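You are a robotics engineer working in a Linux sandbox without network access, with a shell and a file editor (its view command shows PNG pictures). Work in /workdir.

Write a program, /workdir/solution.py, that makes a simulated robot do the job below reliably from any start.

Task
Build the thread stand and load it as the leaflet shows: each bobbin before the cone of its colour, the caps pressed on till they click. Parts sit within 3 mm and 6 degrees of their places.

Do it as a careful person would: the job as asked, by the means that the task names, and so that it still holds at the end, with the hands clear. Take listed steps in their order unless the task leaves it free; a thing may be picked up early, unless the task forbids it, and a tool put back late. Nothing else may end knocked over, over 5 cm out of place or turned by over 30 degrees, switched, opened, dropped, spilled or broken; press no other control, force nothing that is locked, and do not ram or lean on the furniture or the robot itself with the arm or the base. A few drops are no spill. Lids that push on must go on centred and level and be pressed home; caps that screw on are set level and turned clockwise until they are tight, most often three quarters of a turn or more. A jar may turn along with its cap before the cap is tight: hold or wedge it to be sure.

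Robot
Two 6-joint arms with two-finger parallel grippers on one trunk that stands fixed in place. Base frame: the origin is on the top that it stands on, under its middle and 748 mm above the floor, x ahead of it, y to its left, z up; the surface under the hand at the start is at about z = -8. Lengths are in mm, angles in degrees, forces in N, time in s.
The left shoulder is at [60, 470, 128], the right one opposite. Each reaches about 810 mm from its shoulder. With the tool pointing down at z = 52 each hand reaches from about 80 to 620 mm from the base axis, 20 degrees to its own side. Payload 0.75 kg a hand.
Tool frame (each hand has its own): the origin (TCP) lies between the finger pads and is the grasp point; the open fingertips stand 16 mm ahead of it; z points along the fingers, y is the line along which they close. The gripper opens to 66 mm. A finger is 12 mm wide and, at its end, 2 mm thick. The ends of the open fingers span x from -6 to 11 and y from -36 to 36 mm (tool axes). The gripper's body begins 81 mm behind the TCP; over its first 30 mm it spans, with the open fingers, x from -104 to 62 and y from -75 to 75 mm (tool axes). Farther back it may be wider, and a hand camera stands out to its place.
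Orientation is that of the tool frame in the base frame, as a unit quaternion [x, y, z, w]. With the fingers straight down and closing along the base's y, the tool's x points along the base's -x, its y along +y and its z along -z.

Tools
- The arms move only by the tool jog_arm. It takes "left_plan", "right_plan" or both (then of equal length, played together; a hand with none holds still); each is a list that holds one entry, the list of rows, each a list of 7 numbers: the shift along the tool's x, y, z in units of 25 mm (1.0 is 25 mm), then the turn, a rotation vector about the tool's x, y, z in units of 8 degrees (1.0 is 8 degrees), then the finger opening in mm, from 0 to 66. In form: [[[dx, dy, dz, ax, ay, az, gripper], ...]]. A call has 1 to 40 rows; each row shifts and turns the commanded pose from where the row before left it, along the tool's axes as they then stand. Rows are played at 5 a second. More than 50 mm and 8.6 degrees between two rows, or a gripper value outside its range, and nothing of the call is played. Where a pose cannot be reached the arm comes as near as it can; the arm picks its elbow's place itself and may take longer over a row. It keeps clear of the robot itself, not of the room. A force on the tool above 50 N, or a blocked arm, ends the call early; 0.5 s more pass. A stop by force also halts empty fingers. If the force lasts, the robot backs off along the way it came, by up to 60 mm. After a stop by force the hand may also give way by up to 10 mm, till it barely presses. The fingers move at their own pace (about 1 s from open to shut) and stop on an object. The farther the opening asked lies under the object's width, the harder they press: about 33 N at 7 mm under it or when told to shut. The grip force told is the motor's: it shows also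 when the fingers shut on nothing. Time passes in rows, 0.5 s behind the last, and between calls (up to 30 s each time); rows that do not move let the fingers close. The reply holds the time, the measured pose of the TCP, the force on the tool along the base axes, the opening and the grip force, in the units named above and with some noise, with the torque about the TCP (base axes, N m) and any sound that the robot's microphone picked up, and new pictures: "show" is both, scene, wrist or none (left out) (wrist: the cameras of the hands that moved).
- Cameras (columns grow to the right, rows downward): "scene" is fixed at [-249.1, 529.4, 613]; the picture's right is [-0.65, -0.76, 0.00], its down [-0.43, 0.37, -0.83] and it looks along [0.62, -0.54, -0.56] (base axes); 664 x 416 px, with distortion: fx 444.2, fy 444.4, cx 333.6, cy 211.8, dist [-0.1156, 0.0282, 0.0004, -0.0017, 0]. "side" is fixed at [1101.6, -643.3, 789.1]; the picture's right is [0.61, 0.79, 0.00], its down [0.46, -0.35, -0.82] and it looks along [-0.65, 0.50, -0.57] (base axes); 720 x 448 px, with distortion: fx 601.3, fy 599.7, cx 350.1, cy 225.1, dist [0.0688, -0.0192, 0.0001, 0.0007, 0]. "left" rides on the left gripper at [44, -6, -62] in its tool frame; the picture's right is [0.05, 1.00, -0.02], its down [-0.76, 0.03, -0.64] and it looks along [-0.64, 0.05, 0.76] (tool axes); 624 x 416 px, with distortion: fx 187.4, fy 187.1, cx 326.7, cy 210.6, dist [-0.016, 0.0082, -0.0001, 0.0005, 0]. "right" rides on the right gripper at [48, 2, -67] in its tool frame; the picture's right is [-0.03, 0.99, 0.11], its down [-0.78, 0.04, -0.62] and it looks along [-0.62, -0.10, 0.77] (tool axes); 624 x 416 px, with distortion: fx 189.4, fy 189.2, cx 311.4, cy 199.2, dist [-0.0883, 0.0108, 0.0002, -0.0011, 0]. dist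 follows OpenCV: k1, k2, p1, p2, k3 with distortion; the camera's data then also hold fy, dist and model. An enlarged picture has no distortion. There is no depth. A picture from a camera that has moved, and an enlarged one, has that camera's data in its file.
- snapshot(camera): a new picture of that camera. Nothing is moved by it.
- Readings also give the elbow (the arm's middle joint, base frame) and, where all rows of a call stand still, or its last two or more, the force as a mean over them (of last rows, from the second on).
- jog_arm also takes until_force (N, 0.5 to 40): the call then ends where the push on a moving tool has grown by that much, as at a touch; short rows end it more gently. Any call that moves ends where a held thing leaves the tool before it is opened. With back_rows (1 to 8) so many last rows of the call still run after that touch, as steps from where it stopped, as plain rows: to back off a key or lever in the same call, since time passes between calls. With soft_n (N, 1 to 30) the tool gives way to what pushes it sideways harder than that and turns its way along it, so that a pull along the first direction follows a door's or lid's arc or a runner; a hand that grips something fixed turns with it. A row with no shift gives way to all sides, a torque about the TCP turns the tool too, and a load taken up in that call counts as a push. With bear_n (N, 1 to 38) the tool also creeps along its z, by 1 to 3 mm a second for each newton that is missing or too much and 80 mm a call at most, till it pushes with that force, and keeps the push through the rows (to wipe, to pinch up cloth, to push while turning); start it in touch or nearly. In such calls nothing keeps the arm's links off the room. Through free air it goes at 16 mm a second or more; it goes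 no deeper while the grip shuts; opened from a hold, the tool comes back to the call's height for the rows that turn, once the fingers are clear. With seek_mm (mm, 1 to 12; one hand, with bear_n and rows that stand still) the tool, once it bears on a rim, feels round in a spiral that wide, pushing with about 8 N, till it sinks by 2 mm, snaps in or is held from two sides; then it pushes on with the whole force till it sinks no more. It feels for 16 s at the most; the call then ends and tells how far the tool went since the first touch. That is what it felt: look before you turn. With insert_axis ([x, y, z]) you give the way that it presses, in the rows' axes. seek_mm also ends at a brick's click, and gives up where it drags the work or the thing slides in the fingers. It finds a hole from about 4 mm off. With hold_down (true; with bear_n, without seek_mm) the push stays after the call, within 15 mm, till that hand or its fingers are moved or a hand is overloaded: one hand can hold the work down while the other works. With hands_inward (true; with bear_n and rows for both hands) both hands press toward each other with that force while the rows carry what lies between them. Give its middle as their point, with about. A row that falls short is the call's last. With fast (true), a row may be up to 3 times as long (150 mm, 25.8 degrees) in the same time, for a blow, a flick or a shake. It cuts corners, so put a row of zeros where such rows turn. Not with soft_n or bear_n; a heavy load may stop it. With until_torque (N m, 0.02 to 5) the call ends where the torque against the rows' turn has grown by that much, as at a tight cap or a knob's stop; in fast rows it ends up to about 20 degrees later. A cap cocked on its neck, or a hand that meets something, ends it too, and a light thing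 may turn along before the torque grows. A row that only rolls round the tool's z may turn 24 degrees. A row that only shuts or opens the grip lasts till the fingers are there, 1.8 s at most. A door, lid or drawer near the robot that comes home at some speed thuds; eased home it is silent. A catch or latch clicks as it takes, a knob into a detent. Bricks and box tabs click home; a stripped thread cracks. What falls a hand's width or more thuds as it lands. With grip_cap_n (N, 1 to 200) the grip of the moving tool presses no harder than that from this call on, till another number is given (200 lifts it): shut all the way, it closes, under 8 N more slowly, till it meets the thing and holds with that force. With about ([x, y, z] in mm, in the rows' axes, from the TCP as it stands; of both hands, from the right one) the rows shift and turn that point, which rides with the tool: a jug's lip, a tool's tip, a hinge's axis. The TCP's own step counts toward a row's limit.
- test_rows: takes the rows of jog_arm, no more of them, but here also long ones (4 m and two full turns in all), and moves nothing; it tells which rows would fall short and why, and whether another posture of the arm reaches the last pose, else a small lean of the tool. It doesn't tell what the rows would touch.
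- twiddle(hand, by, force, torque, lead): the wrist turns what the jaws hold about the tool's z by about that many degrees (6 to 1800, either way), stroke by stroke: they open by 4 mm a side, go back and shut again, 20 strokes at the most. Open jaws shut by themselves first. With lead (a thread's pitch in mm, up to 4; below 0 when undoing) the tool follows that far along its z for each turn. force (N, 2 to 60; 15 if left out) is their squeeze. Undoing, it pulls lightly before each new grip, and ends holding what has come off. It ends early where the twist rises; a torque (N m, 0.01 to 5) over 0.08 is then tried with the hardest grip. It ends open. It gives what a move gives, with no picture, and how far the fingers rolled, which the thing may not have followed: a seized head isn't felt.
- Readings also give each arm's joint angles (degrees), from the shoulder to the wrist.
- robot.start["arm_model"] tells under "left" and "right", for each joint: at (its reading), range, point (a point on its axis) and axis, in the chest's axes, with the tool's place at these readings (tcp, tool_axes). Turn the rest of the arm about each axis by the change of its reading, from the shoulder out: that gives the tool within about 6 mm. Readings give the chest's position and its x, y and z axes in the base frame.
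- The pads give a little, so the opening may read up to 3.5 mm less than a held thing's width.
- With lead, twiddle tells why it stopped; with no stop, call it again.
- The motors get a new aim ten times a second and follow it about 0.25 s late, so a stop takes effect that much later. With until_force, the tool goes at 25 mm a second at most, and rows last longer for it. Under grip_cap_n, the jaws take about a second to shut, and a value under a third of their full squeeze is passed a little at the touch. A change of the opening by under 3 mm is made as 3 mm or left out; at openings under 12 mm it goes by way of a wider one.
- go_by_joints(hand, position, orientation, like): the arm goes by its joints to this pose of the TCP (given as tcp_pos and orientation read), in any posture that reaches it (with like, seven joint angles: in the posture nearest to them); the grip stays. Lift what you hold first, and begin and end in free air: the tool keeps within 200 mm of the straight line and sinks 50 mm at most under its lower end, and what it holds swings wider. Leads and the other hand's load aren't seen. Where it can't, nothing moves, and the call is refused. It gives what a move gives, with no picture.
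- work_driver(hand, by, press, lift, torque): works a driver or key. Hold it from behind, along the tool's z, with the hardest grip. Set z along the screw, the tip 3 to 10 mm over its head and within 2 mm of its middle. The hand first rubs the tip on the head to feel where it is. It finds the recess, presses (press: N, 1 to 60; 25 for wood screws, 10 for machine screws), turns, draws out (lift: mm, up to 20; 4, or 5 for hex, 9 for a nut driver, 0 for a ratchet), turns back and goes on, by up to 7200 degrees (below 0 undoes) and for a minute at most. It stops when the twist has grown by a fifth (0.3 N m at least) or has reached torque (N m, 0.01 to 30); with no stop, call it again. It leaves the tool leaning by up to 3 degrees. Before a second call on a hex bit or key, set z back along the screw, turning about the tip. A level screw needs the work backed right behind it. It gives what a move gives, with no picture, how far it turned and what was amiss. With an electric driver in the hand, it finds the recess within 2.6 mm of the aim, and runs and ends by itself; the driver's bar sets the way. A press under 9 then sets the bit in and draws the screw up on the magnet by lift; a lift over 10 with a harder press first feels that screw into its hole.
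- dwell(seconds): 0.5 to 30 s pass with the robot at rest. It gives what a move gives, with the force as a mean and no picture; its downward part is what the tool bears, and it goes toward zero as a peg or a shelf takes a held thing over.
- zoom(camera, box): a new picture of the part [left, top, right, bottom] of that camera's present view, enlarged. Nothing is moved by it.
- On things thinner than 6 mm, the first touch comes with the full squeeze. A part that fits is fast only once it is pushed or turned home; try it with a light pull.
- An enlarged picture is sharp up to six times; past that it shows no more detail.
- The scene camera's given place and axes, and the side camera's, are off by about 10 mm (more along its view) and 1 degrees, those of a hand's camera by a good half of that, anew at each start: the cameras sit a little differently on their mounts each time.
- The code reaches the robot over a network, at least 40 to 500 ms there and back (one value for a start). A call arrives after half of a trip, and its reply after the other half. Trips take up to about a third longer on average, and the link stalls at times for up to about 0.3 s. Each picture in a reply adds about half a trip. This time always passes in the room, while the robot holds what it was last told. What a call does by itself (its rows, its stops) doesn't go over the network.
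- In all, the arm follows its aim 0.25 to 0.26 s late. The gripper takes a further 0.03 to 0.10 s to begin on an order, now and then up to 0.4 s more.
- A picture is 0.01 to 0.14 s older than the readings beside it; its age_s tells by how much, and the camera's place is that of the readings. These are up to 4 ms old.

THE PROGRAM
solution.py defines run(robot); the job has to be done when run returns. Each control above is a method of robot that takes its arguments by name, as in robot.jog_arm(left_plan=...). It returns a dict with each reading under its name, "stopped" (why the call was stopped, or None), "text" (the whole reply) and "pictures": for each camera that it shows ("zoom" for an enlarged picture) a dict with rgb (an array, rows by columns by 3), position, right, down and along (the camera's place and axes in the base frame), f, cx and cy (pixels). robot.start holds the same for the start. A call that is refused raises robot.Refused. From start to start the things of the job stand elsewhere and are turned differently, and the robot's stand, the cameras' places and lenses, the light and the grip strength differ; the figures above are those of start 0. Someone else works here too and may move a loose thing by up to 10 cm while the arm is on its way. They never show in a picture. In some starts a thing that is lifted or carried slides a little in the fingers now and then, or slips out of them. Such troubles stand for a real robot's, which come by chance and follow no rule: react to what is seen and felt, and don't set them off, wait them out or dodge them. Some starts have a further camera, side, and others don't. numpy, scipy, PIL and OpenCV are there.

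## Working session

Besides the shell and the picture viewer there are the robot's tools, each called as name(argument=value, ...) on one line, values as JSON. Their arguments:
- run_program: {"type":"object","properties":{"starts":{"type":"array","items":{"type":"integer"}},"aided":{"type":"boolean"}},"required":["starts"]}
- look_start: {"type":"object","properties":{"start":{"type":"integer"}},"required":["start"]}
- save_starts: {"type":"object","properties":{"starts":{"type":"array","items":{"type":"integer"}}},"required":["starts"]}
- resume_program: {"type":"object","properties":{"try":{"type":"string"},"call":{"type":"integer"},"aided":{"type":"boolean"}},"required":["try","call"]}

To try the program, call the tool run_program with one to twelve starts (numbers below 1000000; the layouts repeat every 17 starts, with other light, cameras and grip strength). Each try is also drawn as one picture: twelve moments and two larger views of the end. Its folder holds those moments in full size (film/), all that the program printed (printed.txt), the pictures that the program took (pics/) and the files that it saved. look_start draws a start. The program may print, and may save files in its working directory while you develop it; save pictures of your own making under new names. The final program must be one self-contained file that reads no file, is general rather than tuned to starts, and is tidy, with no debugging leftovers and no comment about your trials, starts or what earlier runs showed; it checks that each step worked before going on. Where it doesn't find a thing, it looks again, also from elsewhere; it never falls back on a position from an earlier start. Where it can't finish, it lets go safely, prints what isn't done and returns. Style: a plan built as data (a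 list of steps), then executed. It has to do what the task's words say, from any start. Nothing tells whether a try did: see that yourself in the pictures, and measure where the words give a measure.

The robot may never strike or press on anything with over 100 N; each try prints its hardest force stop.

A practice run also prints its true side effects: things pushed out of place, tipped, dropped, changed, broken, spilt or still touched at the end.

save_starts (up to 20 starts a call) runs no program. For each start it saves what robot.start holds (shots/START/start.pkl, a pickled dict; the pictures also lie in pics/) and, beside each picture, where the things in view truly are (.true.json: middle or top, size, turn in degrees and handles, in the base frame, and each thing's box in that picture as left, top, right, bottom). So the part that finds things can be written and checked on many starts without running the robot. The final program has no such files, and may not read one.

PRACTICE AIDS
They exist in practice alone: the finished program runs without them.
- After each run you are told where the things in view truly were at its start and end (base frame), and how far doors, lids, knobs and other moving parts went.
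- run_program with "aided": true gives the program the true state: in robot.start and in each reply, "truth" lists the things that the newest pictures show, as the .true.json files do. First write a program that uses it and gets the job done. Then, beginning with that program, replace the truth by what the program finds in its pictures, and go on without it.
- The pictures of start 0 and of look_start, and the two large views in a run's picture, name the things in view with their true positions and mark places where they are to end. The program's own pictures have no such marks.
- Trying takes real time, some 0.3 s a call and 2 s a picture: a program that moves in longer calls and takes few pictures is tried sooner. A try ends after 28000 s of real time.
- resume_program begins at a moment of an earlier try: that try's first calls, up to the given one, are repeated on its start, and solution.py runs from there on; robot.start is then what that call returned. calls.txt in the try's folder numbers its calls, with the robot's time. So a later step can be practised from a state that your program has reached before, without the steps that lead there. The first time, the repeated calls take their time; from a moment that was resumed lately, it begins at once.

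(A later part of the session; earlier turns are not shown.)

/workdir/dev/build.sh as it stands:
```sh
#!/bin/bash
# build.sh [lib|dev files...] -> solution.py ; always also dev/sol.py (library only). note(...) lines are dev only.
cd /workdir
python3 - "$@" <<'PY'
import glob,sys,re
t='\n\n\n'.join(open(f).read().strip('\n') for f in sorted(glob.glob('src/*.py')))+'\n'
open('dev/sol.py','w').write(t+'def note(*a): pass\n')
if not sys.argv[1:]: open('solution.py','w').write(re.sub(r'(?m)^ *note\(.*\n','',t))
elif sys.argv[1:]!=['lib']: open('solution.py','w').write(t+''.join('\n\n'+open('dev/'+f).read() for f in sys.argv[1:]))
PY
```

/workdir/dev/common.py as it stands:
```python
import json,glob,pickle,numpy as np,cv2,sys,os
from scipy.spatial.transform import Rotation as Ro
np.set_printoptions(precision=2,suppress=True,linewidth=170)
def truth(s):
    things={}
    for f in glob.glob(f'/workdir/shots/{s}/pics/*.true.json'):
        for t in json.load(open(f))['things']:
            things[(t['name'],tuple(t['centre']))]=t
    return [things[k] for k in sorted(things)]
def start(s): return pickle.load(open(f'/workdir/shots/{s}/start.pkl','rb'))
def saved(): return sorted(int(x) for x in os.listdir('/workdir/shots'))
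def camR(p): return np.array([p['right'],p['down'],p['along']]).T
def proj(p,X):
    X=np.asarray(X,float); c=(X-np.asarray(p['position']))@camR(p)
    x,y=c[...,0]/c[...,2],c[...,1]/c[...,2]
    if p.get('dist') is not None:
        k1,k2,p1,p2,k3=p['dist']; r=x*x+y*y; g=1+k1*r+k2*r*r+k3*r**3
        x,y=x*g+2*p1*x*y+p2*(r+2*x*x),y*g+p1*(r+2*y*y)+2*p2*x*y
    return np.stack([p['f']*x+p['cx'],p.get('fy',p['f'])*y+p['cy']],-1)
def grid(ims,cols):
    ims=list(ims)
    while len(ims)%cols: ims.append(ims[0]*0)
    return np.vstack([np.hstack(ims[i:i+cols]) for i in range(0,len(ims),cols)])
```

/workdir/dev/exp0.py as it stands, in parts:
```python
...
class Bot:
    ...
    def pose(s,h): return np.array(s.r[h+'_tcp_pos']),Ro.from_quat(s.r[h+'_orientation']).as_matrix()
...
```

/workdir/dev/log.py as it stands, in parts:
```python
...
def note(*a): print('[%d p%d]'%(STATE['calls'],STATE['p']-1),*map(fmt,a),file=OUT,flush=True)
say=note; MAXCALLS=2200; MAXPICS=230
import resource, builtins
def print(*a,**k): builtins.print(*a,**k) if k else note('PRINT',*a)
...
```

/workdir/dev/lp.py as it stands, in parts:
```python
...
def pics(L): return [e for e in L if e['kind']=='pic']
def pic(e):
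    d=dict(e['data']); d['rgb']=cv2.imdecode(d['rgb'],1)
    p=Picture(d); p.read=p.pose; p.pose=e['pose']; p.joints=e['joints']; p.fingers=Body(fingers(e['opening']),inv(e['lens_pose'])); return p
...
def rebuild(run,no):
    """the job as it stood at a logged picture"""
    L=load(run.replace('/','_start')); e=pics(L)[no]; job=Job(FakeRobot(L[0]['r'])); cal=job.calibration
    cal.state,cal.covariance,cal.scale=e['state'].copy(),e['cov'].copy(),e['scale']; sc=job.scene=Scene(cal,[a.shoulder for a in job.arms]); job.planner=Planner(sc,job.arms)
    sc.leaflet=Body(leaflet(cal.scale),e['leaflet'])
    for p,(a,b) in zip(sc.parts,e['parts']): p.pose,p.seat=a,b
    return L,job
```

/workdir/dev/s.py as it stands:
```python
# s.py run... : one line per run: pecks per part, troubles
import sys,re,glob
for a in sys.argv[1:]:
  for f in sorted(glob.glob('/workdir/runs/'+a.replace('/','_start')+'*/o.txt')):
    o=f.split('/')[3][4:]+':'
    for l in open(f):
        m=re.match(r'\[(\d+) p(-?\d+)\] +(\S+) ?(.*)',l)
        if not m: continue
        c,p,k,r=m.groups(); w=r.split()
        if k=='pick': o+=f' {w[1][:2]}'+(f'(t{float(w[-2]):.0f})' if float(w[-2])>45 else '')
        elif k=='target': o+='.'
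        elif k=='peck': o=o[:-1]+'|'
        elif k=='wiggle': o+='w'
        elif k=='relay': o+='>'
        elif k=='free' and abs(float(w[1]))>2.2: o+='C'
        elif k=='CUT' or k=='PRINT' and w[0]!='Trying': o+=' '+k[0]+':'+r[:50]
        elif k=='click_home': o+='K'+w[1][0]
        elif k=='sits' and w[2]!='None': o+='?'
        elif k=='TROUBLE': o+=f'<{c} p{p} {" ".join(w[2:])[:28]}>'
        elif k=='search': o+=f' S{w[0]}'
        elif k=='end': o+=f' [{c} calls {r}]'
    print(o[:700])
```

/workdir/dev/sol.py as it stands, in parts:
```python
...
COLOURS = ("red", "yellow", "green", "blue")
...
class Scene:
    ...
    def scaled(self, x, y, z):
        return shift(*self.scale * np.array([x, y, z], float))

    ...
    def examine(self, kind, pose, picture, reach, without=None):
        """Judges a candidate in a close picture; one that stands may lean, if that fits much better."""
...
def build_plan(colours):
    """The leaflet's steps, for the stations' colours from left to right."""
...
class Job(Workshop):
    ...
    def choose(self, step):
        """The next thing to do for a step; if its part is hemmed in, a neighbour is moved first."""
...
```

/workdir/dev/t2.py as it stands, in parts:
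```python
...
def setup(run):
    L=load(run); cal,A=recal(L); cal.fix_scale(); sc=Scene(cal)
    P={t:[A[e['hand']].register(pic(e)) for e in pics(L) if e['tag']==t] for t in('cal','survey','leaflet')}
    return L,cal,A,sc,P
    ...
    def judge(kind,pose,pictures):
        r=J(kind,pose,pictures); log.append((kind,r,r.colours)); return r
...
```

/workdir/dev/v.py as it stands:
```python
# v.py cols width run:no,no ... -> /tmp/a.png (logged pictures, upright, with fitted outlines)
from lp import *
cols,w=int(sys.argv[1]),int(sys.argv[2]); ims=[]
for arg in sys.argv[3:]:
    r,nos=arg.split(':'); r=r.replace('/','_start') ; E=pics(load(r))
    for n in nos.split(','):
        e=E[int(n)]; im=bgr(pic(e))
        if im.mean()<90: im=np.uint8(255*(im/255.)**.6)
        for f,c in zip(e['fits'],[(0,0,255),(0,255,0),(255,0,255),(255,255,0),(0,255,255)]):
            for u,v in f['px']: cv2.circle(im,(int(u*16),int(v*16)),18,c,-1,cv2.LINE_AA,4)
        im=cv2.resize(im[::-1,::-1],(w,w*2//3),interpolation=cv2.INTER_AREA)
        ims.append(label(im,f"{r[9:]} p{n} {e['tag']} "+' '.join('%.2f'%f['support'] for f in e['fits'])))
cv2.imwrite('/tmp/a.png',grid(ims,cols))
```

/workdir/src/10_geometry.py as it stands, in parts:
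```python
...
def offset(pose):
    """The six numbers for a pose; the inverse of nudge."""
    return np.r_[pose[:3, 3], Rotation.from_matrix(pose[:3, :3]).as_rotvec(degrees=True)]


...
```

```bash
cd /workdir/dev && sed -i 's/sc=Scene(cal)/sc=Scene(cal,[a.shoulder for a in A.values()])/' t2.py && cat > rp.py <<'EOF'
# rp.py glob : re-judge logged picks / sits, re-plan
from lp import *
import lp,re
from collections import defaultdict
np.set_printoptions(precision=1,suppress=True,linewidth=170)
num=lambda s:[float(x) for x in re.findall(r'-?\d+\.?\d*',s)]
ld=lp.load; plan=build_plan(COLOURS); D=defaultdict(list)
for d in sorted(glob.glob('/workdir/runs/'+sys.argv[1]+'*')):
    run=d.split('/')[-1]; L=ld(run); E=pics(L); lp.load=lambda r:L
    for l in open(d+'/o.txt'):
        m=re.match(r'\[(\d+) p(-?\d+)\] +(\S+) ?(.*)',l); c,p,k,r=m.groups(); no=int(p)
        if k not in('pick','sits'): continue
        kind=r.split()[1]; e=E[no]; _,job=rebuild(run,no); sc=job.scene; P=pic(e)
        if not e['fits']: continue
        part=min((q for q in sc.parts if q.kind==kind and q.pose is not None),key=lambda q:norm((q.pose-e['fits'][0]['start'])[:3,3]))
        v=num(r)
        if k=='pick':
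            s=sc.examine(kind,part.pose,P,14,part); old,oo=v[1],np.array(v[2:5])
            done=[q.seat for q in sc.parts if q.seat is not None and q.kind==kind]
            step=next(t for t in plan if t[:2]==(kind,part.colour) and not any(np.allclose(x,sc.scaled(*t.seat)) for x in done))
            if min(norm((part.pose[:3,3]-a.shoulder)[:2]) for a in job.arms)<250 or kind=='bar' or v[-1]>45:
                try: q,tr,rest=job.choose(step); cost=tr.cost
                except Trouble: cost=99
                if abs(cost-v[0])>.15: print(run,no,kind,'cost',v[0],round(cost,2),q is part,rest is not None,part.pose[:3,3])
        else: s=sc.judge(kind,part.pose,[P],5,part); old,oo=v[-7],np.array(v[-6:-3])
        nn=offset(inv(part.pose)@s.pose)[:3]; D[k,kind].append((old,s.support))
        if norm(nn-oo)>1.2 and max(old,s.support)>.3: print(run,no,k,kind,old,round(s.support,2),oo,nn)
for k,v in sorted(D.items()): v=np.array(v); print(k,np.median(v,0)*100,np.sort(v,axis=0)[:3].T.ravel()*100)
EOF
(python3 rp.py 025 > /tmp/r25.txt 2>&1 &  python3 rp.py 023 > /tmp/r23.txt 2>&1; wait); cat /tmp/r25.txt /tmp/r23.txt
```

```text
025_start177 30 sits bobbin 0.92 0.0 [-1.  -0.3  2.1] [-0.  0. -3.]
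025_start177 36 sits bobbin 0.94 0.0 [0.7 1.1 1.5] [ 0.7 -4.1 -3. ]
025_start177 42 sits bobbin 0.93 0.0 [-0.2  0.8  2.2] [ 4.7 -5.3 -3. ]
025_start177 48 sits bobbin 0.95 0.0 [-0.   0.6  2.5] [-0.  0. -3.]
025_start177 53 sits pin 0.86 0.0 [0.6 0.4 0.7] [-0. -0. -3.]
025_start177 58 sits pin 0.89 0.83 [0.9 0.  0.1] [ 1.4 -2.4 -1.5]
025_start177 63 sits pin 0.85 0.87 [ 1.  -0.4 -0.2] [0.9 0.5 1. ]
025_start177 70 sits pin 0.9 0.83 [0.4 0.8 0.3] [ 0.9 -0.5 -0.1]
025_start177 76 sits cone 0.91 0.0 [1.  1.7 0.2] [ 0. -0. -3.]
025_start177 82 sits cone 0.91 0.83 [ 0.5  1.9 -0. ] [1.1 3.1 0.2]
025_start177 88 sits cone 0.93 0.81 [0.6 2.1 0.6] [0.2 1.7 2. ]
025_start177 94 sits cone 0.91 0.87 [1.5 1.2 0.5] [0.9 1.6 2.3]
025_start177 100 sits cap 0.92 0.0 [0.6 0.2 2.2] [-0.  0. -3.]
025_start177 106 sits cap 0.91 0.72 [0.2 0.1 2.3] [-0.5  1.8 -3.3]
025_start177 116 sits cap 0.8 0.6 [0.7 0.4 1.9] [-0.2  1.8 -2.8]
025_start177 122 sits cap 0.85 0.0 [0.4 0.7 1.5] [-0.7  5.1 -3. ]
Traceback (most recent call last):
  File "/workdir/dev/rp.py", line 15, in <module>
    part=min((q for q in sc.parts if q.kind==kind and q.pose is not None),key=lambda q:norm((q.pose-e['fits'][0]['start'])[:3,3]))
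ValueError: min() iterable argument is empty
023_start153 28 sits bobbin 0.94 0.0 [0.2 0.6 0.9] [ 0.  0. -3.]
023_start153 34 sits bobbin 0.93 0.0 [-0.2 -0.7  1.4] [ 0.  0. -3.]
023_start153 40 sits bobbin 0.94 0.0 [0.5 0.1 0.9] [ 0.  0. -3.]
023_start153 46 sits bobbin 0.91 0.0 [-0.1  0.6  1.3] [-1.5 -4.9 -3. ]
023_start153 51 sits pin 0.91 0.0 [ 0.4 -0.7  0.7] [-0. -0. -3.]
023_start153 56 sits pin 0.92 0.84 [ 0.2 -0.3  0.6] [0.  0.1 2.2]
023_start153 61 sits pin 0.93 0.42 [ 0.8 -0.1  0.4] [ 1.7 -0.4 -3.2]
023_start153 66 sits pin 0.93 0.59 [0.3 0.  0.3] [ 1.2  1.5 -0.2]
023_start153 72 sits cone 0.82 0.0 [ 0.5  2.2 -0.5] [ 0. -0. -3.]
023_start153 78 sits cone 0.85 0.83 [ 0.9  1.5 -0.6] [1.  2.7 0.1]
023_start153 90 sits cone 0.81 0.71 [ 0.8  1.8 -0.2] [ 1.4  1.8 -3. ]
023_start153 96 sits cap 0.93 0.0 [-0.3 -0.1  2.3] [-0. -0. -3.]
023_start153 102 sits cap 0.84 0.7 [-0.4 -0.   1.4] [0.8 6.  2.7]
023_start153 108 sits cap 0.86 0.0 [-0.4  0.1  2.5] [ 0.2  2.  -3. ]
023_start153 114 sits cap 0.82 0.0 [-0.5  0.7  2.7] [ 0. -0. -3.]
Traceback (most recent call last):
  File "/workdir/dev/rp.py", line 15, in <module>
    part=min((q for q in sc.parts if q.kind==kind and q.pose is not None),key=lambda q:norm((q.pose-e['fits'][0]['start'])[:3,3]))
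ValueError: min() iterable argument is empty
```

```bash
cd /workdir/dev && sed -i 's/sc=job.scene; P=pic(e)/sc=job.scene; sc.blockers(); P=pic(e)/' rp.py
(python3 rp.py 025 > /tmp/r25.txt 2>&1 &  python3 rp.py 023 > /tmp/r23.txt 2>&1; wait); cat /tmp/r25.txt /tmp/r23.txt
```

```text
025_start179 110 cap cost 0.26 0.76 True False [175.2 370.1  -7.7]
025_start179 116 pick mast 0.77 0.78 [ 2.5 -0.8 -0.7] [ 0.3 -0.3 -0. ]
025_start179 120 sits mast 0.7 0.75 [-0.4  0.2  0.6] [ 0.2 -1.1 -1.7]
025_start180 110 cap cost 0.26 1.0 True False [153.6 358.2  -6.3]
025_start181 35 bobbin cost 0.69 0.29 True False [ 227.5 -311.4    0.8]
025_start181 39 bobbin cost 1.22 0.29 True False [ 227.1 -311.5    0.8]
025_start181 185 sits cone 0.87 0.91 [1.  1.5 0.4] [1.5 2.6 0.1]
025_start181 226 cap cost 1.75 1.98 True False [153.5 339.    0.4]
025_start181 226 pick cap 0.4 0.75 [ 2.2 -1.8 -3.6] [ 0.6 -0.3  2. ]
025_start184 62 pick pin 0.86 0.88 [-0.3  0.2 -0.1] [ 0.8 -0.  -0.6]
025_start184 109 cap cost 0.22 1.65 True False [177.3 359.8  -4.3]
025_start184 117 pick mast 0.69 0.79 [-0.2  0.4 -0.5] [ 0.9 -0.7 -1.9]
025_start185 28 pick bobbin 0.89 0.93 [ 1.7 -1.4  1.7] [ 2.1 -2.4  0.9]
025_start185 121 sits mast 0.75 0.76 [-0.8  0.8  0.8] [ 0.7 -0.9 -0.1]
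025_start186 120 sits mast 0.64 0.75 [-0.7  1.4  1. ] [ 0.5 -0.9 -1.2]
('pick', 'bar') [92.  92.1] [49.  91.  91.  49.5 90.9 90.9]
('pick', 'bobbin') [93.  93.3] [85.  88.  89.  86.5 90.  90.4]
('pick', 'cap') [87.  87.5] [11.  40.  77.  12.  74.8 76.7]
('pick', 'cone') [90.  91.2] [87.  88.  88.  88.4 88.9 89. ]
('pick', 'mast') [77.  78.9] [69.  76.  77.  76.2 77.1 78.3]
('pick', 'pin') [90.  90.3] [69.  71.  78.  69.1 71.3 78.5]
('sits', 'bar') [88. 88.] [86.  86.  88.  86.  86.4 87.8]
('sits', 'bobbin') [93. 94.] [91.  91.  91.  90.6 90.7 91.1]
('sits', 'cap') [90.  89.7] [80.  82.  83.  80.1 82.8 83.6]
('sits', 'cone') [90.  91.2] [87.  87.  87.  86.8 87.5 88.5]
('sits', 'mast') [70.  75.1] [64.  67.  69.  66.8 69.3 70.8]
('sits', 'pin') [90.  90.7] [85.  86.  86.  85.1 85.6 86.6]
023_start156 129 sits mast 0.71 0.72 [-1.3  0.5 -0.4] [ 0.8 -1.4 -1.2]
023_start159 23 pick bobbin 0.9 0.91 [-1.7 -0.   2.8] [-0.7  0.1  2. ]
023_start159 123 pick cone 0.84 0.84 [-0.2 -1.3  3.5] [ 0.5 -0.3  3.2]
023_start159 171 sits mast 0.72 0.73 [-0.4  0.6 -0.1] [-1.3  1.3  1.9]
023_start161 117 sits mast 0.69 0.73 [ 1.3 -2.6 -0.1] [ 0.4 -0.6  1.1]
023_start163 92 pick cap 0.87 0.91 [-1.8 -0.9  0.8] [-0.6 -0.3  0.2]
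023_start163 110 cap cost 0.26 1.0 True False [153.9 358.3  -6.6]
023_start163 120 sits mast 0.73 0.79 [-0.5  0.8  0.6] [ 0.5 -0.4 -0.7]
023_start164 70 sits pin 0.84 0.88 [-0.4 -0.4  0.2] [-1.4 -1.1 -0.2]
023_start164 114 cap cost 1.61 1.82 True False [154.  339.    1.3]
023_start164 124 sits mast 0.67 0.76 [-0.9  1.4  0.9] [ 0.4 -0.8 -1.2]
('pick', 'bar') [92.5 92.6] [91.  92.  92.  90.9 92.  92. ]
('pick', 'bobbin') [93.  93.8] [13.  87.  90.  19.2 87.3 91.4]
('pick', 'cap') [88. 89.] [64.  69.  81.  64.3 69.1 81.1]
('pick', 'cone') [90.  90.9] [82.  82.  84.  81.9 82.4 83.9]
('pick', 'mast') [77.  78.7] [71.  72.  76.  70.9 72.1 75.6]
('pick', 'pin') [92.  91.9] [85.  86.  86.  85.8 87.1 88.6]
('sits', 'bar') [86.  86.4] [80.  83.  85.  79.6 82.8 85.2]
('sits', 'bobbin') [94.  94.1] [89.  90.  91.  90.6 91.2 91.3]
('sits', 'cap') [88.5 88.8] [76.  80.  80.  76.3 80.  80.4]
('sits', 'cone') [87.5 87.7] [81.  81.  81.  81.1 81.4 81.9]
('sits', 'mast') [71.  73.1] [67.  68.  69.  67.5 71.  71.8]
('sits', 'pin') [92.  92.1] [84.  88.  89.  87.5 88.2 88.9]
```

```bash
cd /workdir; sed -i 's/MAXCALLS=2200; MAXPICS=230/MAXCALLS=2200; MAXPICS=280/' dev/log.py; dev/build.sh log.py; cd dev; timeout 560 python3 mc.py 8 > /tmp/mc.txt; grep -c . /tmp/mc.txt; grep "FAIL\|LOOP" /tmp/mc.txt
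```

```text
48
```

run_program(starts=[181,187,188,189,191,192,193,194])

```text
start 181: the program ran to its end; ended at 1631 s after 758 calls; force stops 0; side effects: none; picture: runs/027_start181/film.png
truly, at the start (base frame, mm): thread stand base middle [297.0, -13.0, 44.0], turned -91.0 degrees; spool pin middle [393.0, 347.0, 53.0], turned -90.0 degrees; red thread cone middle [390.0, -346.0, 33.0], turned -155.0 degrees; red bobbin middle [226.0, -311.0, 7.0], turned -23.0 degrees; spool pin middle [463.0, 270.0, 7.0], turned 126.0 degrees; yellow thread cone middle [353.0, -214.0, 33.0], turned -89.0 degrees; yellow bobbin middle [234.0, -255.0, 7.0], turned -87.0 degrees; spool pin middle [314.0, 196.0, 51.0], turned 154.0 degrees; green thread cone middle [274.0, -312.0, 33.0], turned 174.0 degrees; green bobbin middle [177.0, -229.0, 7.0], turned 83.0 degrees; spool pin middle [378.0, 196.0, 51.0], turned 0.0 degrees; blue thread cone middle [300.0, -211.0, 33.0], turned -176.0 degrees; blue bobbin middle [331.0, -264.0, 7.0], turned 120.0 degrees; mast rod middle [348.0, 320.0, 52.0], turned -147.0 degrees; thread guide bar middle [175.0, -11.0, 8.0], turned -91.0 degrees; spool cap middle [157.0, 340.0, 10.0], turned 27.0 degrees
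truly, at the end (base frame, mm): thread stand base middle [297.0, -12.0, 44.0], turned -91.0 degrees; spool pin middle [304.0, 22.0, 57.0], turned -127.0 degrees; red thread cone middle [306.0, 91.0, 59.0], turned -94.0 degrees; red bobbin middle [255.0, 92.0, 28.0], turned 58.0 degrees; spool pin middle [306.0, 90.0, 57.0], turned -117.0 degrees; yellow thread cone middle [304.0, 23.0, 59.0], turned -53.0 degrees; yellow bobbin middle [254.0, 23.0, 28.0], turned -109.0 degrees; spool pin middle [303.0, -47.0, 57.0], turned 141.0 degrees; green thread cone middle [304.0, -46.0, 59.0], turned -161.0 degrees; green bobbin middle [252.0, -45.0, 28.0], turned 82.0 degrees; spool pin middle [302.0, -115.0, 57.0], turned -35.0 degrees; blue thread cone middle [302.0, -114.0, 59.0], turned -176.0 degrees; blue bobbin middle [250.0, -114.0, 28.0], turned -120.0 degrees; mast rod middle [348.0, -13.0, 117.0], turned -154.0 degrees; thread guide bar middle [348.0, -13.0, 158.0], turned -91.0 degrees; spool cap middle [306.0, 90.0, 101.0], turned 88.0 degrees

start 187: the program ran to its end; ended at 1209 s after 712 calls; force stops 0; side effects: none; picture: runs/027_start187/film.png
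truly, at the start (base frame, mm): thread stand base middle [318.0, -11.0, 40.0], turned -85.0 degrees; spool pin middle [274.0, 351.0, 50.0], turned -146.0 degrees; red thread cone middle [414.0, -211.0, 29.0], turned -85.0 degrees; red bobbin middle [262.0, -237.0, 3.0], turned -89.0 degrees; spool pin middle [403.0, 359.0, 50.0], turned -78.0 degrees; yellow thread cone middle [337.0, -218.0, 29.0], turned -85.0 degrees; yellow bobbin middle [287.0, -331.0, 3.0], turned -159.0 degrees; spool pin middle [313.0, 197.0, 47.0], turned 168.0 degrees; green thread cone middle [561.0, -265.0, 24.0], turned -138.0 degrees; green bobbin middle [212.0, -229.0, 3.0], turned -146.0 degrees; spool pin middle [376.0, 203.0, 47.0], turned -118.0 degrees; blue thread cone middle [427.0, -266.0, 29.0], turned -179.0 degrees; blue bobbin middle [417.0, -317.0, 3.0], turned 43.0 degrees; mast rod middle [334.0, 322.0, 48.0], turned -160.0 degrees; thread guide bar middle [198.0, -22.0, 4.0], turned -85.0 degrees; spool cap middle [160.0, 242.0, 7.0], turned 16.0 degrees
truly, at the end (base frame, mm): thread stand base middle [319.0, -11.0, 40.0], turned -85.0 degrees; spool pin middle [322.0, 23.0, 52.0], turned -176.0 degrees; red thread cone middle [315.0, 91.0, 54.0], turned -109.0 degrees; red bobbin middle [265.0, 87.0, 24.0], turned -90.0 degrees; spool pin middle [315.0, 90.0, 52.0], turned -117.0 degrees; yellow thread cone middle [322.0, 24.0, 54.0], turned -67.0 degrees; yellow bobbin middle [271.0, 18.0, 24.0], turned -135.0 degrees; spool pin middle [328.0, -44.0, 52.0], turned 147.0 degrees; green thread cone middle [328.0, -44.0, 54.0], turned -96.0 degrees; green bobbin middle [278.0, -48.0, 24.0], turned -137.0 degrees; spool pin middle [334.0, -112.0, 52.0], turned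 -147.0 degrees; blue thread cone middle [334.0, -111.0, 54.0], turned -156.0 degrees; blue bobbin middle [284.0, -115.0, 24.0], turned 73.0 degrees; mast rod middle [369.0, -6.0, 112.0], turned 155.0 degrees; thread guide bar middle [369.0, -6.0, 153.0], turned -85.0 degrees; spool cap middle [328.0, -44.0, 96.0], turned -13.0 degrees

start 188: the program ran to its end; ended at 1209 s after 737 calls; force stops 0; side effects: none; picture: runs/027_start188/film.png
truly, at the start (base frame, mm): thread stand base middle [334.0, 4.0, 47.0], turned -84.0 degrees; spool pin middle [396.0, 380.0, 57.0], turned -102.0 degrees; red thread cone middle [431.0, -203.0, 36.0], turned 10.0 degrees; red bobbin middle [290.0, -400.0, 4.0], turned 60.0 degrees; spool pin middle [270.0, 351.0, 52.0], turned 154.0 degrees; yellow thread cone middle [357.0, -205.0, 36.0], turned -84.0 degrees; yellow bobbin middle [306.0, -342.0, 10.0], turned -148.0 degrees; spool pin middle [325.0, 215.0, 54.0], turned -80.0 degrees; green thread cone middle [396.0, -306.0, 36.0], turned 176.0 degrees; green bobbin middle [450.0, -252.0, 10.0], turned 109.0 degrees; spool pin middle [389.0, 222.0, 54.0], turned -143.0 degrees; blue thread cone middle [235.0, -321.0, 36.0], turned 111.0 degrees; blue bobbin middle [282.0, -286.0, 10.0], turned -70.0 degrees; mast rod middle [344.0, 342.0, 55.0], turned -39.0 degrees; thread guide bar middle [212.0, -9.0, 11.0], turned -84.0 degrees; spool cap middle [261.0, 216.0, 13.0], turned 55.0 degrees
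truly, at the end (base frame, mm): thread stand base middle [334.0, 4.0, 47.0], turned -84.0 degrees; spool pin middle [337.0, 39.0, 60.0], turned -146.0 degrees; red thread cone middle [328.0, 107.0, 62.0], turned -20.0 degrees; red bobbin middle [279.0, 102.0, 31.0], turned 90.0 degrees; spool pin middle [329.0, 107.0, 60.0], turned 134.0 degrees; yellow thread cone middle [337.0, 40.0, 62.0], turned -66.0 degrees; yellow bobbin middle [286.0, 34.0, 31.0], turned -154.0 degrees; spool pin middle [344.0, -29.0, 60.0], turned -97.0 degrees; green thread cone middle [344.0, -28.0, 62.0], turned -153.0 degrees; green bobbin middle [294.0, -35.0, 31.0], turned -147.0 degrees; spool pin middle [352.0, -98.0, 60.0], turned -147.0 degrees; blue thread cone middle [351.0, -97.0, 62.0], turned 129.0 degrees; blue bobbin middle [301.0, -102.0, 31.0], turned -49.0 degrees; mast rod middle [385.0, 10.0, 120.0], turned -66.0 degrees; thread guide bar middle [385.0, 10.0, 161.0], turned -83.0 degrees; spool cap middle [352.0, -98.0, 104.0], turned 143.0 degrees

start 189: the program ran to its end; ended at 1284 s after 719 calls; force stops 0; side effects: none; picture: runs/027_start189/film.png
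truly, at the start (base frame, mm): thread stand base middle [367.0, 9.0, 41.0], turned -89.0 degrees; spool pin middle [360.0, 392.0, 41.0], turned 114.0 degrees; red thread cone middle [442.0, -190.0, 31.0], turned -89.0 degrees; red bobbin middle [246.0, -309.0, 6.0], turned 58.0 degrees; spool pin middle [476.0, 377.0, 41.0], turned -175.0 degrees; yellow thread cone middle [368.0, -191.0, 31.0], turned -89.0 degrees; yellow bobbin middle [362.0, -260.0, 6.0], turned 171.0 degrees; spool pin middle [378.0, 209.0, 48.0], turned -46.0 degrees; green thread cone middle [440.0, -299.0, 31.0], turned 120.0 degrees; green bobbin middle [276.0, -203.0, 6.0], turned -80.0 degrees; spool pin middle [438.0, 209.0, 48.0], turned -126.0 degrees; blue thread cone middle [569.0, -255.0, 26.0], turned 41.0 degrees; blue bobbin middle [283.0, -327.0, 6.0], turned 7.0 degrees; mast rod middle [407.0, 327.0, 49.0], turned 127.0 degrees; thread guide bar middle [250.0, 8.0, 7.0], turned -89.0 degrees; spool cap middle [309.0, 324.0, 9.0], turned -4.0 degrees
truly, at the end (base frame, mm): thread stand base middle [371.0, 8.0, 41.0], turned -88.0 degrees; spool pin middle [376.0, 40.0, 53.0], turned 84.0 degrees; red thread cone middle [374.0, 105.0, 55.0], turned -86.0 degrees; red bobbin middle [326.0, 104.0, 26.0], turned 132.0 degrees; spool pin middle [378.0, -24.0, 53.0], turned 138.0 degrees; yellow thread cone middle [376.0, 41.0, 55.0], turned -82.0 degrees; yellow bobbin middle [328.0, 39.0, 26.0], turned -163.0 degrees; spool pin middle [373.0, 105.0, 53.0], turned -59.0 degrees; green thread cone middle [379.0, -24.0, 55.0], turned 162.0 degrees; green bobbin middle [330.0, -26.0, 26.0], turned -77.0 degrees; spool pin middle [380.0, -90.0, 53.0], turned -148.0 degrees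; blue thread cone middle [381.0, -89.0, 55.0], turned 68.0 degrees; blue bobbin middle [332.0, -91.0, 26.0], turned -13.0 degrees; mast rod middle [419.0, 9.0, 111.0], turned 101.0 degrees; thread guide bar middle [419.0, 9.0, 150.0], turned -88.0 degrees; spool cap middle [378.0, -24.0, 96.0], turned -49.0 degrees

start 191: the program ran to its end; ended at 1278 s after 744 calls; force stops 0; side effects: none; picture: runs/027_start191/film.png
truly, at the start (base frame, mm): thread stand base middle [306.0, -21.0, 42.0], turned -88.0 degrees; spool pin middle [325.0, 435.0, 4.0], turned 176.0 degrees; red thread cone middle [383.0, -246.0, 31.0], turned -76.0 degrees; red bobbin middle [202.0, -312.0, 4.0], turned 90.0 degrees; spool pin middle [256.0, 301.0, 47.0], turned 123.0 degrees; yellow thread cone middle [311.0, -232.0, 31.0], turned -88.0 degrees; yellow bobbin middle [196.0, -188.0, 4.0], turned 20.0 degrees; spool pin middle [314.0, 191.0, 49.0], turned -47.0 degrees; green thread cone middle [361.0, -334.0, 31.0], turned 36.0 degrees; green bobbin middle [353.0, -375.0, 4.0], turned 143.0 degrees; spool pin middle [378.0, 193.0, 49.0], turned -154.0 degrees; blue thread cone middle [277.0, -281.0, 31.0], turned 5.0 degrees; blue bobbin middle [301.0, -346.0, 4.0], turned 178.0 degrees; mast rod middle [343.0, 317.0, 50.0], turned 171.0 degrees; thread guide bar middle [183.0, -24.0, 6.0], turned -88.0 degrees; spool cap middle [214.0, 386.0, 2.0], turned 63.0 degrees
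truly, at the end (base frame, mm): thread stand base middle [306.0, -21.0, 42.0], turned -88.0 degrees; spool pin middle [309.0, 83.0, 55.0], turned 158.0 degrees; red thread cone middle [309.0, 84.0, 57.0], turned -39.0 degrees; red bobbin middle [258.0, 81.0, 26.0], turned 129.0 degrees; spool pin middle [311.0, 13.0, 55.0], turned 99.0 degrees; yellow thread cone middle [311.0, 15.0, 57.0], turned -74.0 degrees; yellow bobbin middle [259.0, 12.0, 26.0], turned 23.0 degrees; spool pin middle [313.0, -55.0, 55.0], turned -58.0 degrees; green thread cone middle [313.0, -54.0, 57.0], turned 74.0 degrees; green bobbin middle [262.0, -56.0, 26.0], turned 121.0 degrees; spool pin middle [315.0, -124.0, 55.0], turned 172.0 degrees; blue thread cone middle [315.0, -123.0, 57.0], turned 19.0 degrees; blue bobbin middle [263.0, -125.0, 26.0], turned -168.0 degrees; mast rod middle [357.0, -19.0, 116.0], turned 127.0 degrees; thread guide bar middle [357.0, -19.0, 157.0], turned -89.0 degrees; spool cap middle [309.0, 83.0, 99.0], turned 101.0 degrees

start 192: the program ran to its end; ended at 1155 s after 689 calls; force stops 0; side effects: none; picture: runs/027_start192/film.png
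truly, at the start (base frame, mm): thread stand base middle [338.0, -17.0, 41.0], turned -89.0 degrees; spool pin middle [449.0, 282.0, 51.0], turned -58.0 degrees; red thread cone middle [418.0, -219.0, 31.0], turned -89.0 degrees; red bobbin middle [263.0, -234.0, 5.0], turned -29.0 degrees; spool pin middle [435.0, 374.0, 41.0], turned 121.0 degrees; yellow thread cone middle [416.0, -300.0, 31.0], turned 124.0 degrees; yellow bobbin middle [240.0, -350.0, 5.0], turned -166.0 degrees; spool pin middle [346.0, 188.0, 48.0], turned 136.0 degrees; green thread cone middle [531.0, -259.0, 25.0], turned 76.0 degrees; green bobbin middle [220.0, -254.0, 5.0], turned 21.0 degrees; spool pin middle [408.0, 189.0, 48.0], turned -160.0 degrees; blue thread cone middle [345.0, -245.0, 31.0], turned -44.0 degrees; blue bobbin middle [321.0, -348.0, 5.0], turned -31.0 degrees; mast rod middle [375.0, 309.0, 49.0], turned -69.0 degrees; thread guide bar middle [219.0, -20.0, 6.0], turned -89.0 degrees; spool cap middle [208.0, 313.0, 9.0], turned -113.0 degrees
truly, at the end (base frame, mm): thread stand base middle [338.0, -17.0, 41.0], turned -89.0 degrees; red thread cone middle [342.0, 83.0, 56.0], turned -86.0 degrees; red bobbin middle [293.0, 82.0, 26.0], turned -29.0 degrees; spool pin middle [342.0, 83.0, 54.0], turned 87.0 degrees; yellow thread cone middle [344.0, 18.0, 56.0], turned 164.0 degrees; yellow bobbin middle [294.0, 16.0, 26.0], turned -129.0 degrees; spool pin middle [345.0, -50.0, 54.0], turned 125.0 degrees; green thread cone middle [346.0, -49.0, 56.0], turned 64.0 degrees; green bobbin middle [296.0, -51.0, 26.0], turned 22.0 degrees; spool pin middle [347.0, -116.0, 54.0], turned -170.0 degrees; blue thread cone middle [347.0, -115.0, 56.0], turned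 -28.0 degrees; blue bobbin middle [298.0, -117.0, 26.0], turned -6.0 degrees; mast rod middle [388.0, -16.0, 113.0], turned -91.0 degrees; thread guide bar middle [388.0, -15.0, 152.0], turned -88.0 degrees; spool cap middle [344.0, 17.0, 97.0], turned -123.0 degrees; spool cap middle [347.0, -116.0, 97.0], turned 176.0 degrees

start 193: the program ran to its end; ended at 145 s after 38 calls; force stops 0; side effects: none; picture: runs/027_start193/film.png
truly, at the start (base frame, mm): thread stand base middle [337.0, 4.0, 46.0], turned -100.0 degrees; spool pin middle [398.0, 266.0, 52.0], turned -23.0 degrees; red thread cone middle [187.0, -162.0, 35.0], turned 129.0 degrees; red bobbin middle [280.0, -261.0, 9.0], turned 38.0 degrees; spool pin middle [458.0, 400.0, 45.0], turned -88.0 degrees; yellow thread cone middle [312.0, -187.0, 35.0], turned -146.0 degrees; yellow bobbin middle [574.0, -273.0, 3.0], turned -19.0 degrees; spool pin middle [387.0, 205.0, 52.0], turned -17.0 degrees; green thread cone middle [484.0, -286.0, 29.0], turned -34.0 degrees; green bobbin middle [325.0, -340.0, 9.0], turned 69.0 degrees; spool pin middle [448.0, 194.0, 52.0], turned -68.0 degrees; blue thread cone middle [372.0, -194.0, 35.0], turned 26.0 degrees; blue bobbin middle [193.0, -314.0, 9.0], turned -28.0 degrees; mast rod middle [439.0, 319.0, 53.0], turned -103.0 degrees; thread guide bar middle [218.0, 25.0, 10.0], turned -100.0 degrees; spool cap middle [360.0, 322.0, 13.0], turned 69.0 degrees
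truly, at the end (base frame, mm): thread stand base middle [337.0, 4.0, 46.0], turned -100.0 degrees; spool pin middle [398.0, 266.0, 52.0], turned -23.0 degrees; red thread cone middle [187.0, -162.0, 35.0], turned 129.0 degrees; red bobbin middle [280.0, -261.0, 9.0], turned 38.0 degrees; spool pin middle [458.0, 400.0, 45.0], turned -88.0 degrees; yellow thread cone middle [312.0, -187.0, 35.0], turned -146.0 degrees; yellow bobbin middle [574.0, -273.0, 3.0], turned -19.0 degrees; spool pin middle [387.0, 205.0, 52.0], turned -17.0 degrees; green thread cone middle [484.0, -286.0, 29.0], turned -34.0 degrees; green bobbin middle [325.0, -340.0, 9.0], turned 69.0 degrees; spool pin middle [448.0, 194.0, 52.0], turned -68.0 degrees; blue thread cone middle [372.0, -194.0, 35.0], turned 26.0 degrees; blue bobbin middle [193.0, -314.0, 9.0], turned -28.0 degrees; mast rod middle [439.0, 319.0, 53.0], turned -103.0 degrees; thread guide bar middle [218.0, 25.0, 10.0], turned -100.0 degrees; spool cap middle [360.0, 322.0, 13.0], turned 69.0 degrees

start 194: the program ran to its end; ended at 1464 s after 786 calls; force stops 0; side effects: none; picture: runs/027_start194/film.png
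truly, at the start (base frame, mm): thread stand base middle [339.0, -4.0, 39.0], turned -87.0 degrees; spool pin middle [244.0, 293.0, 9.0], turned -70.0 degrees; red thread cone middle [424.0, -203.0, 29.0], turned -87.0 degrees; red bobbin middle [212.0, -200.0, 3.0], turned 112.0 degrees; spool pin middle [399.0, 264.0, 46.0], turned 72.0 degrees; yellow thread cone middle [349.0, -207.0, 29.0], turned -87.0 degrees; yellow bobbin middle [252.0, -303.0, 3.0], turned 68.0 degrees; spool pin middle [341.0, 199.0, 46.0], turned 4.0 degrees; green thread cone middle [422.0, -266.0, 29.0], turned 172.0 degrees; green bobbin middle [319.0, -330.0, 3.0], turned -5.0 degrees; spool pin middle [402.0, 202.0, 46.0], turned 113.0 degrees; blue thread cone middle [334.0, -292.0, 29.0], turned -68.0 degrees; blue bobbin middle [258.0, -225.0, 3.0], turned -37.0 degrees; mast rod middle [366.0, 320.0, 47.0], turned -133.0 degrees; thread guide bar middle [220.0, -11.0, 5.0], turned -87.0 degrees; spool cap middle [214.0, 317.0, 7.0], turned -97.0 degrees
truly, at the end (base frame, mm): thread stand base middle [339.0, -4.0, 39.0], turned -87.0 degrees; spool pin middle [340.0, 95.0, 52.0], turned -93.0 degrees; red thread cone middle [341.0, 95.0, 54.0], turned 0.0 degrees; red bobbin middle [291.0, 92.0, 24.0], turned 133.0 degrees; spool pin middle [344.0, 29.0, 52.0], turned 48.0 degrees; yellow thread cone middle [344.0, 30.0, 54.0], turned -71.0 degrees; yellow bobbin middle [295.0, 27.0, 24.0], turned 94.0 degrees; spool pin middle [347.0, -37.0, 52.0], turned -5.0 degrees; green thread cone middle [348.0, -37.0, 54.0], turned -161.0 degrees; green bobbin middle [298.0, -39.0, 24.0], turned -1.0 degrees; spool pin middle [351.0, -103.0, 52.0], turned 82.0 degrees; blue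 thread cone middle [351.0, -102.0, 54.0], turned -41.0 degrees; blue bobbin middle [302.0, -105.0, 24.0], turned -33.0 degrees; mast rod middle [389.0, -2.0, 110.0], turned -168.0 degrees; thread guide bar middle [389.0, -2.0, 150.0], turned -87.0 degrees; spool cap middle [344.0, 29.0, 95.0], turned -105.0 degrees
```

```bash
cd /workdir; python3 dev/s.py 027; cat runs/027_start193/o.txt | cut -c1-170; cd dev; python3 v.py 2 700 027/193:12,13,14,15
```

```text
start181: bo| bo| bo| bo| pi| pi| pi| pi(t95)> pi(t65)| co| co| co| co| ca|ww|KT ca|KT ca|KT ca|KT ma| ba| P:The stand is built and loaded. [758 calls cpu 160 t 1631 mem 351]
start187: bo| bo| bo| bo| pi| pi|w pi| pi| co| co| co| co| ca|KT ca|wKT ca|KT ca|KT ma| ba| P:The stand is built and loaded. [712 calls cpu 58 t 1209 mem 319]
start188: bo| bo| bo| bo| pi| pi| pi| pi| co| co| co| co| ca|wKT ca|wKT ca|KT ca|KT ma| ba| P:The stand is built and loaded. [737 calls cpu 60 t 1208 mem 319]
start189: bo| bo| bo| bo|w pi| pi| pi| pi| co| co| co| co| ca|KT ca|KT ca|KT ca|KT ma| ba| P:The stand is built and loaded. [719 calls cpu 58 t 1284 mem 320]
start191: bo|w bo| bo| bo| pi| pi|w pi| pi(t65)|ww co| co| co| co| ca|wKT ca|KT ca|KT ca|KT ma| ba| P:The stand is built and loaded. [744 calls cpu 145 t 1278 mem 353]
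start192: bo| bo| bo| bo| pi| pi| pi| pi| co| co| co| co| ca|KT ca|KT ca|KT ca| ma| ba|?? P:The stand is built and loaded. [689 calls cpu 62 t 1155 mem 315]
start193: P:Giving up: the leaflet cannot be read P:Not done: all of the job [38 calls cpu 28 t 145 mem 208]
start194: bo| bo| bo| bo| pi| pi| pi|ww| pi(t95)> pi(t65)|w co| co| co| co| ca|wKT ca|wKT ca|KT ca|wKFKFKF ma| ba| P:Not done: the click of the grey cap at station 1 [786 calls cpu 155 t 1464 mem 352]
[13 p5] calibrated left 6 [337.7 8.1 25.3 -10.1] [-1.2 -0.1 0.1 4.4 -0.1 -1.8]
[27 p11] calibrated right 6 [342.2 9.5 24.8 -9.6] [0.3 0.4 -0.0 0.9 -2.9 1.8]
[29 p12] leaflet 0.96 0.99 168 [14.2 54.7 0.9 0.0 0.7 12.2]
[29 p12] leaflet ['red', 'yellow', 'yellow', 'blue']
[31 p13] leaflet 0.96 0.98 170 [14.3 52.2 1.3 -0.0 1.0 12.2]
[31 p13] leaflet ['red', 'yellow', 'yellow', 'blue']
[33 p14] leaflet 0.96 0.97 158 [14.3 51.5 1.2 0.2 1.0 12.4]
[33 p14] leaflet ['red', 'yellow', 'yellow', 'blue']
[35 p15] leaflet 0.96 1.00 108 [12.3 56.2 0.5 -0.2 0.9 12.0]
[35 p15] leaflet ['grey', 'grey', 'yellow', 'blue']
[35 p15] PRINT Giving up: the leaflet cannot be read
[38 p15] PRINT Not done: all of the job
[38 p15] end cpu 28 t 145 mem 208
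```

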